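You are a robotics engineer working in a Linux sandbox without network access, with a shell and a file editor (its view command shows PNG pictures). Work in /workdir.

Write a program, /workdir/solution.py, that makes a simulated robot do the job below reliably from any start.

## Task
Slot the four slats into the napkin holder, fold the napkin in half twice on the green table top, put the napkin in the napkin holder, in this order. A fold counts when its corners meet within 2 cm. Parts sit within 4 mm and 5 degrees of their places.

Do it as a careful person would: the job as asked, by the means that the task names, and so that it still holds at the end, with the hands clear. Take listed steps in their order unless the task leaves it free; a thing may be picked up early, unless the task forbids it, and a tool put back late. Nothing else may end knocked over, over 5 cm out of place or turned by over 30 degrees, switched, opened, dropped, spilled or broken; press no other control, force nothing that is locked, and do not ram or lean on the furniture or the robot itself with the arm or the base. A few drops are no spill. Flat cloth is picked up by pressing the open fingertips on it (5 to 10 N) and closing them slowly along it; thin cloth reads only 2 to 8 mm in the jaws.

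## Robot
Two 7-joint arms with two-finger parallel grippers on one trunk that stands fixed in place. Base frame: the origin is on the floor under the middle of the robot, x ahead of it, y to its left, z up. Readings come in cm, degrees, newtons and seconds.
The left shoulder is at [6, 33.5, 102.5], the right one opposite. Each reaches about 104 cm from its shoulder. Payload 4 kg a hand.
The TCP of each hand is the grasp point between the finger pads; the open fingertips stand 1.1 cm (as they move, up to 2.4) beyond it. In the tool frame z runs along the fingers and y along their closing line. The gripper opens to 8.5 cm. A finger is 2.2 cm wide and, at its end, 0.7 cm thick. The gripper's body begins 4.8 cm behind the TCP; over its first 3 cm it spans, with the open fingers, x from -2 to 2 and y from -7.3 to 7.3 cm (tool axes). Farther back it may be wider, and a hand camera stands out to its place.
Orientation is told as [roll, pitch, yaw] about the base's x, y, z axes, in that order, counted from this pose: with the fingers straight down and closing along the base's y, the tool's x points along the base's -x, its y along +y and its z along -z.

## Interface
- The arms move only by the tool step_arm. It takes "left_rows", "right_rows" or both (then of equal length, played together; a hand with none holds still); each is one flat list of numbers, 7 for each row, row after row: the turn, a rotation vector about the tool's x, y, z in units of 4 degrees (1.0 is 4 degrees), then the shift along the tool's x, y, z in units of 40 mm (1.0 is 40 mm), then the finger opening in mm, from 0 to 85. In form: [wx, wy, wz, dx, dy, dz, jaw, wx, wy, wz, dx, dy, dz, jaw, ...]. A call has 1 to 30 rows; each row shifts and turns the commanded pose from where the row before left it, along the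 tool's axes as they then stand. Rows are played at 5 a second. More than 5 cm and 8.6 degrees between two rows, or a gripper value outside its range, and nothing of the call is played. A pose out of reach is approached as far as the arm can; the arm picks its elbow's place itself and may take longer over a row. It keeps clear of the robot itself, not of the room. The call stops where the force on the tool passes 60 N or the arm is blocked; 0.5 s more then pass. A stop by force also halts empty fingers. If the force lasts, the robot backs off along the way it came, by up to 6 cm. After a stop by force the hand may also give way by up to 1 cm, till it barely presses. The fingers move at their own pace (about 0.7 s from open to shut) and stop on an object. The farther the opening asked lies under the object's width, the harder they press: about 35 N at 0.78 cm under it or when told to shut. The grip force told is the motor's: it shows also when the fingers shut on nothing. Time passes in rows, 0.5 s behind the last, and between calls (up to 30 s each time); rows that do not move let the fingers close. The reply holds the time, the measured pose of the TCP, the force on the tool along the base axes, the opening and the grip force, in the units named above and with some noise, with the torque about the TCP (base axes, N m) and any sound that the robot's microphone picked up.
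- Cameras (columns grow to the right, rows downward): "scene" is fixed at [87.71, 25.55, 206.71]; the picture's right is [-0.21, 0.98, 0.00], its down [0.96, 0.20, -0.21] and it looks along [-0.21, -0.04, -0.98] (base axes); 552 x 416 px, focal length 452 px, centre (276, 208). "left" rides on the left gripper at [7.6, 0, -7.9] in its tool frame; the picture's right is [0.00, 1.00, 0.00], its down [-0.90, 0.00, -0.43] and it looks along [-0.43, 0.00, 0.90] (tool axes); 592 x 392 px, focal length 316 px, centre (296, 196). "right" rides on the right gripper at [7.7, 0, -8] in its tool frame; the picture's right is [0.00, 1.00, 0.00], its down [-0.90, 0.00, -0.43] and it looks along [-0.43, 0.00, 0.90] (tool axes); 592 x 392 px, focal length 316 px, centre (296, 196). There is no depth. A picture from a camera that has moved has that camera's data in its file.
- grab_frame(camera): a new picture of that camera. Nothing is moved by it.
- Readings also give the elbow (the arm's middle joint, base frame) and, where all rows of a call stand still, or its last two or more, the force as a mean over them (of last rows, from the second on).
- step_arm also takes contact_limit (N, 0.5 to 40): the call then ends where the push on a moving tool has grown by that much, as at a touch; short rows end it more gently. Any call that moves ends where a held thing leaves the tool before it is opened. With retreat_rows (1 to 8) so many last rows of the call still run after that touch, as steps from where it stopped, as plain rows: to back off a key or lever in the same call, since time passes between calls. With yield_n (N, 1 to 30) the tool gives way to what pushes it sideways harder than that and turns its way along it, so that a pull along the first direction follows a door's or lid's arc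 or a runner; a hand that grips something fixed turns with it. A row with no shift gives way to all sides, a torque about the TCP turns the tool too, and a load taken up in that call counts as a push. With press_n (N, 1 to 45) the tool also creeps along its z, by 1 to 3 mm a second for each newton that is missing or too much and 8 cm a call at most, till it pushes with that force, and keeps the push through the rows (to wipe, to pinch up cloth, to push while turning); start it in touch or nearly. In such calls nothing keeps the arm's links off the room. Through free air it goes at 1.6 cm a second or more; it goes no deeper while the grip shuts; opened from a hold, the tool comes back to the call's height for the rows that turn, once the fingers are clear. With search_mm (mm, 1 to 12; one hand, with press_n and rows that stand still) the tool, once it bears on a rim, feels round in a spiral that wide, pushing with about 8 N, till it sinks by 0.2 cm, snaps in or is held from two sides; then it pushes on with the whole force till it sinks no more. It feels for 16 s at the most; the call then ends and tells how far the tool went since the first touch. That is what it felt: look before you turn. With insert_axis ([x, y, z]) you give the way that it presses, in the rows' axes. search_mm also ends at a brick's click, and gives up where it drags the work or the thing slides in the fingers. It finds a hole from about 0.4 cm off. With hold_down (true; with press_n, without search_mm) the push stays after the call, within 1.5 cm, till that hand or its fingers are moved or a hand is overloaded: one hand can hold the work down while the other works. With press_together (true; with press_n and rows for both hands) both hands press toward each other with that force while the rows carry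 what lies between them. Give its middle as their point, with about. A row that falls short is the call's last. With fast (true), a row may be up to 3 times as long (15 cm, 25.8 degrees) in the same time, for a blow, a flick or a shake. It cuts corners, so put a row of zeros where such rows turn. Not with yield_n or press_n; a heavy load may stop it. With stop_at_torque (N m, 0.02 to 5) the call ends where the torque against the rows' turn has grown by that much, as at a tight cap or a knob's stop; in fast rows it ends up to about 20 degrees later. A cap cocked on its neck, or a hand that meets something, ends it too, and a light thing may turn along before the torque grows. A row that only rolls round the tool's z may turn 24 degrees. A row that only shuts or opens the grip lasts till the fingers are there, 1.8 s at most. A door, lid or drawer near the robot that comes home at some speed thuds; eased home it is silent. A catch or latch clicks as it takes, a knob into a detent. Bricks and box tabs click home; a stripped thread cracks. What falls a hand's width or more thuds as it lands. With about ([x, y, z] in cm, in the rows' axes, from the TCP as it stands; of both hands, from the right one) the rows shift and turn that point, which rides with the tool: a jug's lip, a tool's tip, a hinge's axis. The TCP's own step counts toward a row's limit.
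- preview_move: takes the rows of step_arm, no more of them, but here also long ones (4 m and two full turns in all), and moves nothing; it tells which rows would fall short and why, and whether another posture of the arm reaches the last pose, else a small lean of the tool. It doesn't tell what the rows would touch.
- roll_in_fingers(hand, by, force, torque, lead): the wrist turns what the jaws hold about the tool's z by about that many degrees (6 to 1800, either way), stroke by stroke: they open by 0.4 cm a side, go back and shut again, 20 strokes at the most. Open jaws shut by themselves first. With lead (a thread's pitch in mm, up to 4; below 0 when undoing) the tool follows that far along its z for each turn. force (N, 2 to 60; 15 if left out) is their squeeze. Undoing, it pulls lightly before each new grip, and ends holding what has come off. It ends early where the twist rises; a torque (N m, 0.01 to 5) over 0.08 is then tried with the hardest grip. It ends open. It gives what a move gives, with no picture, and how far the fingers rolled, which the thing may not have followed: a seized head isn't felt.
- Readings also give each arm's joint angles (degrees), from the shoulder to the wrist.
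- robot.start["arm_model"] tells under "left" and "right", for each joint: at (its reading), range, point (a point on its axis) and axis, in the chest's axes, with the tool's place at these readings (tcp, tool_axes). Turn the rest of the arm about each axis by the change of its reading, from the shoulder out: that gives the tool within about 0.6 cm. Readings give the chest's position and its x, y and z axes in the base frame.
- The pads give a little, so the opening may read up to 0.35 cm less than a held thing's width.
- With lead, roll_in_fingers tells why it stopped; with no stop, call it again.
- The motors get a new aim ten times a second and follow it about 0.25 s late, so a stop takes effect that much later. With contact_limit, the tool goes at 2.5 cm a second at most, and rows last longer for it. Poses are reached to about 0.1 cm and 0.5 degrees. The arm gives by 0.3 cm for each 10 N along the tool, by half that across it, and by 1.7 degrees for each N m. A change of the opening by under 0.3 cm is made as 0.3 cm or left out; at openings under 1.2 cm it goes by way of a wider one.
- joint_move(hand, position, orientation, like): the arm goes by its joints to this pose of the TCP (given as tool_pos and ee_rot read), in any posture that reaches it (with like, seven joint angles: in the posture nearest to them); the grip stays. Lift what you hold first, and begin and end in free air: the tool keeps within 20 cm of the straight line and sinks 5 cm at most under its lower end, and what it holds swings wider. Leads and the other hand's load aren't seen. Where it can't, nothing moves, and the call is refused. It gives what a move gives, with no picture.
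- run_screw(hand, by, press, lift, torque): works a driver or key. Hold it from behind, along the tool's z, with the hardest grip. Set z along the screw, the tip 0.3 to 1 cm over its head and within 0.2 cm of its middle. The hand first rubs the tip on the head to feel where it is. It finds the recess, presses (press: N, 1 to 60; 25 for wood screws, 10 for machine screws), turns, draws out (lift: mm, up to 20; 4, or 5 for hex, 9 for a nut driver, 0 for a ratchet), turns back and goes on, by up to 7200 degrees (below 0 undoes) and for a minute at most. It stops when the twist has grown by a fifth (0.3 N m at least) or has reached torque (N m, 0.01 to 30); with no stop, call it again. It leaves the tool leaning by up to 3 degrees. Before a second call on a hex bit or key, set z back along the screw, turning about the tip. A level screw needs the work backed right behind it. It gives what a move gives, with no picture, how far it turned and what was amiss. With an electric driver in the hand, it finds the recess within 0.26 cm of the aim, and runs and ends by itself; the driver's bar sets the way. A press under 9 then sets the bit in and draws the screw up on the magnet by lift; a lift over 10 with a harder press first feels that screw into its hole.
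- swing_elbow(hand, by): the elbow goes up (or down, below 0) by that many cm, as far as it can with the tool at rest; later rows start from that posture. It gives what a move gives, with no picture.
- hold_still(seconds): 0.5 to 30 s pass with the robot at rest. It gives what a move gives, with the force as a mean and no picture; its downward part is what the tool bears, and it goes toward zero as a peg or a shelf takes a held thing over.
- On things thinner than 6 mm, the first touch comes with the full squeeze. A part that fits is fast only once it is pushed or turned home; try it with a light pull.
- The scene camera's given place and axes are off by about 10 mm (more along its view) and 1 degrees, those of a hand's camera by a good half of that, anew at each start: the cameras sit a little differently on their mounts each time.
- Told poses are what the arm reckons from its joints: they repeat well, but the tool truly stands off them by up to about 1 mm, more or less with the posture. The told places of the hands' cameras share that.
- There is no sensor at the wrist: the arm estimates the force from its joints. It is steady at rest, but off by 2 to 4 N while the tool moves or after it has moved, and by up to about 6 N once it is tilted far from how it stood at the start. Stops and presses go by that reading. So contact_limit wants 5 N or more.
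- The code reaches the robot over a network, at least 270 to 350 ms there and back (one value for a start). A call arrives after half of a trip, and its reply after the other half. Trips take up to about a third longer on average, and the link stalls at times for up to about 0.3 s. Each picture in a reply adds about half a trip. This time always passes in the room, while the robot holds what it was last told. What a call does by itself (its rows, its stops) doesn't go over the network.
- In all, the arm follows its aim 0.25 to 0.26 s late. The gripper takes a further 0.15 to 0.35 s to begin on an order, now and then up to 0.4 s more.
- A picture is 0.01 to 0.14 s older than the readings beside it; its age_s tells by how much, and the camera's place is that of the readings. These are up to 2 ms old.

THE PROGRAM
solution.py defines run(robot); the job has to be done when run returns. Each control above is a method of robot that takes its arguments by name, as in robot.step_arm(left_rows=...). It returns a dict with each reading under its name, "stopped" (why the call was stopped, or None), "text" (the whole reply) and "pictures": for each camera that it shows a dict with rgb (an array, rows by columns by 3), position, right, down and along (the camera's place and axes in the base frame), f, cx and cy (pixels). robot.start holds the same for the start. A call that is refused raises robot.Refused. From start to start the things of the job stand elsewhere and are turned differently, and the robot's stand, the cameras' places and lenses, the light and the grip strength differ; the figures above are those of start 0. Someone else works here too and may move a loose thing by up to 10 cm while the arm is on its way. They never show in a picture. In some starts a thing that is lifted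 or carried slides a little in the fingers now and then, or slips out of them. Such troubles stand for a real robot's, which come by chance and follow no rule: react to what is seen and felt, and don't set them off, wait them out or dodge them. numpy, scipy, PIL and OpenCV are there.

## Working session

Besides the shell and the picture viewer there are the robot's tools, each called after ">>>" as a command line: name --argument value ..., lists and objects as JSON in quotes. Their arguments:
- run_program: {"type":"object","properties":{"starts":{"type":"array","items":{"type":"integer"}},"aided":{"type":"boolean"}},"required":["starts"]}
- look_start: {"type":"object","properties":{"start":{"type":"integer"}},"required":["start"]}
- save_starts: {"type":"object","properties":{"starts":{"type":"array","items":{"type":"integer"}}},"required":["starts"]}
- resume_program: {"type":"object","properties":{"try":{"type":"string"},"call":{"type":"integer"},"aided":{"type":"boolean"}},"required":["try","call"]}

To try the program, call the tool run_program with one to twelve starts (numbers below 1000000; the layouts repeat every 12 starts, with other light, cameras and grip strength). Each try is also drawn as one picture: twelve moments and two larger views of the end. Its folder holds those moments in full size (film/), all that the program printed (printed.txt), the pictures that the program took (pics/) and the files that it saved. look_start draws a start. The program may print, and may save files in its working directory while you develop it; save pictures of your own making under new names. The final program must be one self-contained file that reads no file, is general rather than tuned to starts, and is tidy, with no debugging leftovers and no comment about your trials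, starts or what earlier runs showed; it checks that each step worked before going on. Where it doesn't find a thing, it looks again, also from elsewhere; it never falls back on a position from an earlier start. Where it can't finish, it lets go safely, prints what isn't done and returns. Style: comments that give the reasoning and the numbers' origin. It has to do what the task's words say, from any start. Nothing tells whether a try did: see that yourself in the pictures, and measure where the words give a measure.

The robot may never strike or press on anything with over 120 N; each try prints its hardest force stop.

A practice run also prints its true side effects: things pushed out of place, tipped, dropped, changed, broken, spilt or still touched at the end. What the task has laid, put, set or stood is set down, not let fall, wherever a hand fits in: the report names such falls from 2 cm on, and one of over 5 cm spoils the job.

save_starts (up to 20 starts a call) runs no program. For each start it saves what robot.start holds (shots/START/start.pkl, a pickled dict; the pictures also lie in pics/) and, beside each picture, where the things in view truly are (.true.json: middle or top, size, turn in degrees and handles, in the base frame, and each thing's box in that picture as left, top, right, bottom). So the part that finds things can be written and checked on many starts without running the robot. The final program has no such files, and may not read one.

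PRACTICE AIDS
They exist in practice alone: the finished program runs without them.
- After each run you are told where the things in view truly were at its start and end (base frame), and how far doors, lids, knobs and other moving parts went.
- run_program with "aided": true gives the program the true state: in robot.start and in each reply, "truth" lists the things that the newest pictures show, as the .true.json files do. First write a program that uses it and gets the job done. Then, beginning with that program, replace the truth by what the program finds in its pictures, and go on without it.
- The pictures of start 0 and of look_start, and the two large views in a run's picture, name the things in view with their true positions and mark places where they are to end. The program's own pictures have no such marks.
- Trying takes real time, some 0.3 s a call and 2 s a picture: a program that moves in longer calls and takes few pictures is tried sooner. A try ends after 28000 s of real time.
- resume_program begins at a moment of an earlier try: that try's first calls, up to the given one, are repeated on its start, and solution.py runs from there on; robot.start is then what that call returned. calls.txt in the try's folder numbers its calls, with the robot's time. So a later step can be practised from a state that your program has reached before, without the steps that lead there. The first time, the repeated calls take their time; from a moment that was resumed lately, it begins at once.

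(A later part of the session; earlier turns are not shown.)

>>> run_program --starts '[48,37,50,51,52,53,54,55,56,57,58,59]' --aided true

```text
start 48: the program ran to its end; ended at 1354 s after 611 calls; force stops 0; side effects: none; picture: runs/040_start48/film.png
truly, at the start (base frame, cm): napkin holder middle [66.6, -10.3, 76.1], turned -163.0 degrees; side slat middle [60.1, 56.7, 76.6], turned -126.0 degrees; side slat middle [62.8, 54.7, 76.6], turned -126.0 degrees; side slat middle [65.6, 52.7, 76.6], turned -126.0 degrees; side slat middle [68.3, 50.7, 76.6], turned -126.0 degrees; napkin middle [67.0, 25.1, 74.0], its own corners [[51.0, 42.4, 74.1], [50.0, 10.1, 74.1], [82.2, 8.5, 74.1], [83.2, 40.8, 74.1]], 100% lying open; green table top top [79.8, 25.0, 74.0], turned -90.0 degrees; napkin holder top [66.6, -10.3, 75.0], turned -163.0 degrees; slotted block middle [64.2, 53.7, 74.9], turned -126.0 degrees
truly, at the end (base frame, cm): napkin holder middle [66.6, -10.3, 76.1], turned -163.0 degrees; side slat middle [61.4, 49.2, 77.5], turned -126.0 degrees; side slat middle [62.8, 54.7, 76.6], turned -126.0 degrees; side slat middle [65.8, 52.7, 76.6], turned -126.0 degrees; side slat middle [100.0, -7.2, 74.4], turned 126.0 degrees; napkin middle [67.2, 25.1, 74.0], its own corners [[50.9, 42.2, 74.1], [50.5, 9.8, 74.1], [82.7, 9.1, 74.1], [83.2, 40.9, 74.1]], 100% lying open; green table top top [79.8, 25.0, 74.0], turned -90.0 degrees; napkin holder top [66.6, -10.3, 75.0], turned -163.0 degrees; blue cased muffin middle [48.3, -61.5, 77.1], turned -129.0 degrees; red cased muffin middle [48.3, -69.5, 77.1], turned 106.0 degrees; green cased muffin middle [56.3, -61.5, 77.1], turned 12.0 degrees; blue cased muffin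 middle [56.3, -69.5, 77.1], turned -113.0 degrees; green cased muffin middle [64.3, -61.5, 77.1], turned -160.0 degrees; slotted block middle [64.2, 53.7, 74.9], turned -126.0 degrees; muffin board middle [60.3, -69.5, 74.4], turned -90.0 degrees; red cased muffin middle [64.3, -69.5, 77.1], turned 90.0 degrees
Not done (a pose lies out of reach): 4 of the 4 slats, 2 of the 2 folds, and putting the napkin in the holder.

start 37: the program ran to its end; ended at 645 s after 273 calls; force stops 0; side effects: none; picture: runs/040_start37/film.png
truly, at the start (base frame, cm): napkin holder middle [68.3, -7.5, 76.1], turned 18.0 degrees; side slat middle [57.0, 60.3, 76.6], turned -104.0 degrees; side slat middle [60.3, 59.5, 76.6], turned -104.0 degrees; side slat middle [63.7, 58.7, 76.6], turned -104.0 degrees; side slat middle [67.0, 57.9, 76.6], turned -104.0 degrees; napkin middle [74.6, 28.7, 74.0], its own corners [[58.4, 45.8, 74.1], [57.7, 13.6, 74.1], [90.0, 12.2, 74.1], [90.7, 44.6, 74.1]], 100% lying open; green table top top [79.8, 30.0, 74.0], turned -90.0 degrees; napkin holder top [68.3, -7.5, 75.0], turned 18.0 degrees; slotted block middle [62.0, 59.1, 74.9], turned -104.0 degrees
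truly, at the end (base frame, cm):

start 50: the program ran to its end; ended at 475 s after 216 calls; force stops 0; side effects: none; picture: runs/040_start50/film.png
truly, at the start (base frame, cm): napkin holder middle [67.8, -7.5, 76.1], turned 89.0 degrees; side slat middle [63.6, 58.1, 76.6], turned -122.0 degrees; side slat middle [66.5, 56.3, 76.6], turned -122.0 degrees; side slat middle [69.4, 54.5, 76.6], turned -122.0 degrees; side slat middle [72.3, 52.7, 76.6], turned -122.0 degrees; napkin middle [76.3, 25.7, 74.0], its own corners [[60.7, 43.4, 74.1], [58.9, 11.1, 74.1], [91.1, 8.7, 74.1], [92.9, 41.0, 74.1]], 100% lying open; green table top top [79.8, 25.0, 74.0], turned -90.0 degrees; napkin holder top [67.8, -7.5, 75.0], turned 89.0 degrees; slotted block middle [68.0, 55.4, 74.9], turned -122.0 degrees
truly, at the end (base frame, cm): napkin holder middle [67.5, -7.2, 76.1], turned 89.0 degrees; side slat middle [67.8, 3.3, 77.0], turned 179.0 degrees; side slat middle [57.1, -6.9, 77.0], turned 89.0 degrees; side slat middle [67.3, -17.5, 77.0], turned 179.0 degrees; side slat middle [77.9, -7.4, 77.0], turned 89.0 degrees; napkin middle [76.3, 25.7, 74.0], its own corners [[60.7, 43.4, 74.1], [58.9, 11.1, 74.1], [91.1, 8.7, 74.1], [92.9, 41.0, 74.1]], 100% lying open; green table top top [79.8, 25.0, 74.0], turned -90.0 degrees; napkin holder top [67.5, -7.2, 75.0], turned 89.0 degrees; blue cased muffin middle [48.3, -61.5, 77.1], turned -129.0 degrees; red cased muffin middle [48.3, -69.5, 77.1], turned 106.0 degrees; green cased muffin middle [56.3, -61.5, 77.1], turned 12.0 degrees; blue cased muffin middle [56.3, -69.5, 77.1], turned -113.0 degrees; green cased muffin middle [64.3, -61.5, 77.1], turned -160.0 degrees; muffin board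 middle [60.3, -69.5, 74.4], turned -90.0 degrees; red cased muffin middle [64.3, -69.5, 77.1], turned 90.0 degrees; slotted block middle [68.0, 55.4, 74.9], turned -122.0 degrees

start 51: the program ran to its end; ended at 819 s after 356 calls; force stops 0; side effects: none; picture: runs/040_start51/film.png
truly, at the start (base frame, cm): napkin holder middle [73.1, -8.2, 76.1], turned 153.0 degrees; side slat middle [64.3, 61.3, 76.6], turned -123.0 degrees; side slat middle [67.1, 59.5, 76.6], turned -123.0 degrees; side slat middle [70.0, 57.6, 76.6], turned -123.0 degrees; side slat middle [72.9, 55.8, 76.6], turned -123.0 degrees; napkin middle [70.3, 25.0, 74.0], its own corners [[53.8, 41.9, 74.1], [53.6, 9.5, 74.1], [85.9, 8.7, 74.1], [86.1, 41.0, 74.1]], 100% lying open; green table top top [79.8, 25.0, 74.0], turned -90.0 degrees; napkin holder top [73.1, -8.2, 75.0], turned 153.0 degrees
truly, at the end (base frame, cm):

start 52: the program ran to its end; ended at 558 s after 251 calls; force stops 0; side effects: none; picture: runs/040_start52/film.png
truly, at the start (base frame, cm): napkin holder middle [71.3, -12.9, 76.1], turned -146.0 degrees; side slat middle [58.3, 53.5, 76.6], turned -100.0 degrees; side slat middle [61.7, 52.9, 76.6], turned -100.0 degrees; side slat middle [65.0, 52.3, 76.6], turned -100.0 degrees; side slat middle [68.3, 51.7, 76.6], turned -100.0 degrees; napkin middle [74.4, 24.8, 74.0], its own corners [[56.8, 40.5, 74.1], [58.9, 8.2, 74.1], [91.1, 9.6, 74.1], [89.1, 41.9, 74.1]], 100% lying open; green table top top [79.8, 25.0, 74.0], turned -90.0 degrees; napkin holder top [71.3, -12.9, 75.0], turned -146.0 degrees; slotted block middle [63.3, 52.6, 74.9], turned -100.0 degrees
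truly, at the end (base frame, cm): napkin holder middle [71.1, -12.8, 76.1], turned -145.0 degrees; side slat middle [79.7, -6.9, 77.0], turned -55.0 degrees; side slat middle [65.2, -4.4, 77.0], turned 35.0 degrees; side slat middle [62.7, -18.8, 77.0], turned 125.0 degrees; side slat middle [77.1, -21.4, 77.0], turned -145.0 degrees; napkin middle [74.4, 24.8, 74.0], its own corners [[56.8, 40.5, 74.1], [58.9, 8.2, 74.1], [91.1, 9.6, 74.1], [89.1, 41.9, 74.1]], 100% lying open; green table top top [79.8, 25.0, 74.0], turned -90.0 degrees; napkin holder top [71.1, -12.8, 75.0], turned -145.0 degrees; blue cased muffin middle [48.3, -61.5, 77.1], turned -129.0 degrees; slotted block middle [63.1, 52.6, 74.9], turned -100.0 degrees; muffin board middle [60.3, -69.5, 74.4], turned -90.0 degrees

start 53: the program ran to its end; ended at 476 s after 218 calls; force stops 0; side effects: none; picture: runs/040_start53/film.png
truly, at the start (base frame, cm): napkin holder middle [64.1, -9.2, 76.1], turned 2.0 degrees; side slat middle [57.2, 52.8, 76.6], turned -73.0 degrees; side slat middle [60.4, 53.8, 76.6], turned -73.0 degrees; side slat middle [63.7, 54.8, 76.6], turned -73.0 degrees; side slat middle [66.9, 55.8, 76.6], turned -73.0 degrees; napkin middle [70.3, 24.9, 74.0], its own corners [[53.8, 41.9, 74.1], [53.6, 9.5, 74.1], [85.9, 8.6, 74.1], [86.2, 41.0, 74.1]], 100% lying open; green table top top [79.8, 25.0, 74.0], turned -90.0 degrees; napkin holder top [64.1, -9.2, 75.0], turned 2.0 degrees; slotted block middle [62.1, 54.3, 74.9], turned -73.0 degrees
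truly, at the end (base frame, cm): napkin holder middle [64.0, -9.1, 76.1], turned 2.0 degrees; side slat middle [63.5, 1.3, 77.0], turned -178.0 degrees; side slat middle [53.6, -9.6, 77.0], turned 93.0 degrees; side slat middle [64.5, -19.5, 77.0], turned 2.0 degrees; side slat middle [74.4, -8.6, 77.0], turned 92.0 degrees; napkin middle [70.3, 24.9, 74.0], its own corners [[53.8, 41.9, 74.1], [53.6, 9.5, 74.1], [85.9, 8.6, 74.1], [86.2, 41.0, 74.1]], 100% lying open; green table top top [79.8, 25.0, 74.0], turned -90.0 degrees; napkin holder top [64.0, -9.1, 75.0], turned 2.0 degrees; blue cased muffin middle [48.3, -61.5, 77.1], turned -129.0 degrees; red cased muffin middle [48.3, -69.5, 77.1], turned 106.0 degrees; green cased muffin middle [56.3, -61.5, 77.1], turned 12.0 degrees; blue cased muffin middle [56.3, -69.5, 77.1], turned -113.0 degrees; slotted block middle [62.0, 54.3, 74.9], turned -73.0 degrees; green cased muffin middle [64.3, -61.5, 77.1], turned -160.0 degrees; muffin board middle [60.3, -69.5, 74.4], turned -90.0 degrees; red cased muffin middle [64.3, -69.5, 77.1], turned 90.0 degrees

start 54: the program ran to its end; ended at 4002 s after 1677 calls; force stops 0; side effects: none; picture: runs/040_start54/film.png
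truly, at the start (base frame, cm): napkin holder middle [70.8, -8.5, 76.1], turned 118.0 degrees; side slat middle [59.0, 52.9, 76.6], turned -70.0 degrees; side slat middle [62.2, 54.0, 76.6], turned -70.0 degrees; side slat middle [65.4, 55.1, 76.6], turned -70.0 degrees; side slat middle [68.6, 56.3, 76.6], turned -70.0 degrees; napkin middle [70.3, 25.0, 74.0], its own corners [[53.8, 41.9, 74.1], [53.6, 9.5, 74.1], [85.9, 8.7, 74.1], [86.1, 41.0, 74.1]], 100% lying open; green table top top [79.8, 25.0, 74.0], turned -90.0 degrees; napkin holder top [70.8, -8.5, 75.0], turned 118.0 degrees; slotted block middle [63.8, 54.6, 74.9], turned -70.0 degrees
truly, at the end (base frame, cm): napkin holder middle [70.8, -8.3, 76.1], turned 119.0 degrees; side slat middle [79.9, -3.3, 77.0], turned 119.0 degrees; side slat middle [67.1, 16.3, 74.5], turned 2.0 degrees; side slat middle [61.6, -13.3, 77.0], turned -61.0 degrees; side slat middle [65.8, 0.9, 77.0], turned -151.0 degrees; napkin middle [70.1, 25.4, 74.2], its own corners [[53.9, 41.8, 74.1], [54.0, 11.5, 74.1], [83.6, 8.8, 74.1], [86.2, 40.6, 74.1]], 95% lying open; green table top top [79.8, 25.0, 74.0], turned -90.0 degrees; napkin holder top [70.8, -8.3, 75.0], turned 119.0 degrees; blue cased muffin middle [48.3, -61.5, 77.1], turned -129.0 degrees; red cased muffin middle [48.3, -69.5, 77.1], turned 106.0 degrees; green cased muffin middle [56.3, -61.5, 77.1], turned 12.0 degrees; blue cased muffin middle [56.3, -69.5, 77.1], turned -113.0 degrees; green cased muffin middle [64.3, -61.5, 77.1], turned -160.0 degrees; slotted block middle [63.9, 54.6, 74.9], turned -70.0 degrees; muffin board middle [60.3, -69.5, 74.4], turned -90.0 degrees; red cased muffin middle [64.3, -69.5, 77.1], turned 90.0 degrees
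Not done (a slat is missing): 1 of the 4 slats, 2 of the 2 folds, and putting the napkin in the holder.

start 55: the program ran to its end; ended at 1013 s after 442 calls; force stops 0; side effects: none; picture: runs/040_start55/film.png
truly, at the start (base frame, cm): napkin holder middle [74.6, -11.8, 76.1], turned 75.0 degrees; side slat middle [63.4, 54.5, 76.6], turned -97.0 degrees; side slat middle [66.8, 54.1, 76.6], turned -97.0 degrees; side slat middle [70.2, 53.7, 76.6], turned -97.0 degrees; side slat middle [73.6, 53.3, 76.6], turned -97.0 degrees; napkin middle [67.2, 26.1, 74.0], its own corners [[51.0, 43.2, 74.1], [50.3, 11.0, 74.1], [82.6, 9.6, 74.1], [83.3, 42.0, 74.1]], 100% lying open; green table top top [79.8, 25.0, 74.0], turned -90.0 degrees; napkin holder top [74.6, -11.8, 75.0], turned 75.0 degrees; slotted block middle [68.5, 53.9, 74.9], turned -97.0 degrees
truly, at the end (base frame, cm): napkin holder middle [74.4, -11.8, 76.1], turned 74.0 degrees; side slat middle [77.4, -1.8, 77.0], turned -16.0 degrees; side slat middle [84.4, -14.8, 77.0], turned 74.0 degrees; side slat middle [71.6, -21.8, 77.0], turned 164.0 degrees; side slat middle [64.4, -8.9, 77.0], turned 74.0 degrees; napkin middle [67.2, 26.1, 74.0], its own corners [[51.0, 43.2, 74.1], [50.3, 11.0, 74.1], [82.6, 9.6, 74.1], [83.3, 42.0, 74.1]], 100% lying open; green table top top [79.8, 25.0, 74.0], turned -90.0 degrees; napkin holder top [74.4, -11.8, 75.0], turned 74.0 degrees; blue cased muffin middle [48.3, -61.5, 77.1], turned -129.0 degrees; red cased muffin middle [48.3, -69.5, 77.1], turned 106.0 degrees; green cased muffin middle [56.3, -61.5, 77.1], turned 12.0 degrees; blue cased muffin middle [56.3, -69.5, 77.1], turned -113.0 degrees; green cased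 muffin middle [64.3, -61.5, 77.1], turned -160.0 degrees; muffin board middle [60.3, -69.5, 74.4], turned -90.0 degrees; red cased muffin middle [64.3, -69.5, 77.1], turned 90.0 degrees; slotted block middle [68.7, 53.7, 74.9], turned -96.0 degrees

start 56: the program ran to its end; ended at 1643 s after 693 calls; force stops 0; side effects: none; picture: runs/040_start56/film.png
truly, at the start (base frame, cm): napkin holder middle [66.6, -6.0, 76.1], turned -89.0 degrees; side slat middle [64.2, 56.6, 76.6], turned -113.0 degrees; side slat middle [67.4, 55.3, 76.6], turned -113.0 degrees; side slat middle [70.5, 54.0, 76.6], turned -113.0 degrees; side slat middle [73.6, 52.7, 76.6], turned -113.0 degrees; napkin middle [74.4, 24.7, 74.0], its own corners [[57.2, 40.8, 74.1], [58.5, 8.6, 74.1], [90.8, 9.2, 74.1], [89.5, 41.5, 74.1]], 100% lying open; green table top top [79.8, 25.0, 74.0], turned -90.0 degrees; napkin holder top [66.6, -6.0, 75.0], turned -89.0 degrees; slotted block middle [68.9, 54.7, 74.9], turned -113.0 degrees
truly, at the end (base frame, cm): napkin holder middle [66.5, -6.0, 76.1], turned -89.0 degrees; side slat middle [64.5, 51.8, 76.6], turned -111.0 degrees; side slat middle [68.0, 54.5, 76.6], turned -111.0 degrees; side slat middle [66.3, 4.4, 77.0], turned -179.0 degrees; side slat middle [56.1, -6.2, 77.0], turned -89.0 degrees; napkin middle [74.4, 24.7, 74.0], its own corners [[57.2, 40.8, 74.1], [58.5, 8.6, 74.1], [90.8, 9.2, 74.1], [89.5, 41.5, 74.1]], 100% lying open; green table top top [79.8, 25.0, 74.0], turned -90.0 degrees; napkin holder top [66.5, -6.0, 75.0], turned -89.0 degrees; blue cased muffin middle [48.3, -61.5, 77.1], turned -129.0 degrees; green cased muffin middle [56.3, -61.5, 77.1], turned 12.0 degrees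; green cased muffin middle [64.3, -61.5, 77.1], turned -160.0 degrees; muffin board middle [60.3, -69.5, 74.4], turned -90.0 degrees; slotted block middle [69.5, 54.2, 74.9], turned -111.0 degrees; blue cased muffin middle [72.3, -61.5, 77.1], turned -176.0 degrees; green cased muffin middle [72.3, -69.5, 77.1], turned -35.0 degrees
Not done (the slat slipped out): 2 of the 4 slats, 2 of the 2 folds, and putting the napkin in the holder.

start 57: the program ran to its end; ended at 2142 s after 983 calls; force stops 0; side effects: none; picture: runs/040_start57/film.png
truly, at the start (base frame, cm): napkin holder middle [72.5, -11.8, 76.1], turned -162.0 degrees; side slat middle [57.8, 57.2, 76.6], turned -74.0 degrees; side slat middle [61.1, 58.1, 76.6], turned -74.0 degrees; side slat middle [64.4, 59.1, 76.6], turned -74.0 degrees; side slat middle [67.6, 60.0, 76.6], turned -74.0 degrees; napkin middle [70.3, 25.0, 74.0], its own corners [[53.8, 41.9, 74.1], [53.6, 9.5, 74.1], [85.9, 8.7, 74.1], [86.1, 41.0, 74.1]], 100% lying open; green table top top [79.8, 25.0, 74.0], turned -90.0 degrees; napkin holder top [72.5, -11.8, 75.0], turned -162.0 degrees; slotted block middle [62.7, 58.6, 74.9], turned -74.0 degrees
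truly, at the end (base frame, cm): napkin holder middle [72.0, -11.6, 76.1], turned -163.0 degrees; side slat middle [69.0, -1.7, 77.0], turned -163.0 degrees; side slat middle [90.3, 0.1, 76.0], turned 130.0 degrees; side slat middle [75.2, -21.5, 77.0], turned -163.0 degrees; side slat middle [62.1, -14.7, 77.0], turned 107.0 degrees; napkin middle [71.3, 26.1, 74.0], its own corners [[56.0, 43.9, 74.1], [53.8, 11.6, 74.1], [86.0, 9.2, 74.1], [87.6, 41.3, 74.1]], 100% lying open; green table top top [79.8, 25.0, 74.0], turned -90.0 degrees; napkin holder top [72.0, -11.6, 75.0], turned -163.0 degrees; blue cased muffin middle [48.3, -61.5, 77.1], turned -129.0 degrees; red cased muffin middle [48.3, -69.5, 77.1], turned 106.0 degrees; green cased muffin middle [56.3, -61.5, 77.1], turned 12.0 degrees; blue cased muffin middle [56.3, -69.5, 77.1], turned -113.0 degrees; slotted block middle [61.0, 58.7, 74.9], turned -76.0 degrees; green cased muffin middle [64.3, -61.5, 77.1], turned -160.0 degrees; muffin board middle [60.3, -69.5, 74.4], turned -90.0 degrees; red cased muffin middle [64.3, -69.5, 77.1], turned 90.0 degrees
Not done (the holder is no longer where it was): 1 of the 4 slats, 2 of the 2 folds, and putting the napkin in the holder.

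start 58: the program ran to its end; ended at 714 s after 320 calls; force stops 0; side effects: none; picture: runs/040_start58/film.png
truly, at the start (base frame, cm): napkin holder middle [71.2, -7.2, 76.1], turned 72.0 degrees; side slat middle [60.5, 61.6, 76.6], turned -117.0 degrees; side slat middle [63.5, 60.0, 76.6], turned -117.0 degrees; side slat middle [66.5, 58.4, 76.6], turned -117.0 degrees; side slat middle [69.6, 56.9, 76.6], turned -117.0 degrees; napkin middle [73.5, 23.1, 74.0], its own corners [[57.3, 40.2, 74.1], [56.6, 7.9, 74.1], [88.9, 6.6, 74.1], [89.5, 38.9, 74.1]], 100% lying open; green table top top [79.8, 25.0, 74.0], turned -90.0 degrees; napkin holder top [71.2, -7.2, 75.0], turned 72.0 degrees; slotted block middle [65.0, 59.2, 74.9], turned -117.0 degrees
truly, at the end (base frame, cm):

start 59: the program ran to its end; ended at 1714 s after 698 calls; force stops 0; side effects: none; picture: runs/040_start59/film.png
truly, at the start (base frame, cm): napkin holder middle [69.6, -6.3, 76.1], turned -95.0 degrees; side slat middle [59.1, 57.8, 76.6], turned -88.0 degrees; side slat middle [62.5, 57.9, 76.6], turned -88.0 degrees; side slat middle [65.9, 58.0, 76.6], turned -88.0 degrees; side slat middle [69.3, 58.2, 76.6], turned -88.0 degrees; napkin middle [70.3, 24.9, 74.0], its own corners [[53.8, 41.9, 74.1], [53.6, 9.5, 74.1], [85.9, 8.6, 74.1], [86.2, 41.0, 74.1]], 100% lying open; green table top top [79.8, 25.0, 74.0], turned -90.0 degrees; napkin holder top [69.6, -6.3, 75.0], turned -95.0 degrees; slotted block middle [64.2, 58.0, 74.9], turned -88.0 degrees
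truly, at the end (base frame, cm): napkin holder middle [69.5, -6.2, 76.1], turned -96.0 degrees; side slat middle [66.6, 16.3, 76.1], turned -150.0 degrees; side slat middle [77.7, 21.7, 76.1], turned -150.0 degrees; side slat middle [59.2, -5.2, 77.0], turned -96.0 degrees; side slat middle [68.5, -16.6, 77.0], turned 174.0 degrees; napkin middle [68.0, 23.6, 74.0], its own corners [[51.0, 39.9, 74.1], [51.9, 7.6, 74.1], [84.2, 7.9, 74.1], [83.2, 40.3, 74.1]], 100% lying open; green table top top [79.8, 25.0, 74.0], turned -90.0 degrees; napkin holder top [69.5, -6.2, 75.0], turned -96.0 degrees; blue cased muffin middle [48.3, -61.5, 77.1], turned -129.0 degrees; slotted block middle [62.3, 58.3, 74.9], turned -90.0 degrees; muffin board middle [60.3, -69.5, 74.4], turned -90.0 degrees
Not done (the slat is no longer where it was): 2 of the 4 slats, 2 of the 2 folds, and putting the napkin in the holder.
```

```bash
cd /workdir; ls; ls dev; wc -l src/*.py; ls -d */ | head -50
```

```text
dev
m_hand.png
m_scene.png
pics
runs
shots
solution.py
src
start0
z.png
z2.png
base0.py
base1.py
build.sh
c3.py
c4.py
cl.py
cloth1.py
cloth2.py
cs.py
dbg.py
drop.py
dry.py
e10.py
e11.py
e12.py
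e13.py
e14.py
e15.py
e16.py
e9.py
e_old.py
e_old2.py
ed.py
ev.sh
f1.py
f2.py
fd.py
fo.py
fs.pkl
fs.py
fs_make.py
hem.py
kin.py
lay.py
lg.sh
lib.py
m1.py
mc.py
mm.py
mock.py
mont.py
pa.py
pk.py
reach.py
rk.py
rp.py
rs.py
sh.py
src_029
src_037
src_038
ss.sh
sum.sh
sum2.py
t1.py
tb.py
tc.py
tr.py
v1.py
var.py
var0.py
var1.py
z_dev.py
  202 src/a_head.py
  443 src/b_vision.py
  175 src/c_bench.py
  441 src/d_slats.py
  383 src/e_napkin.py
   19 src/y_run.py
 1663 total
dev/
pics/
runs/
shots/
src/
start0/
```

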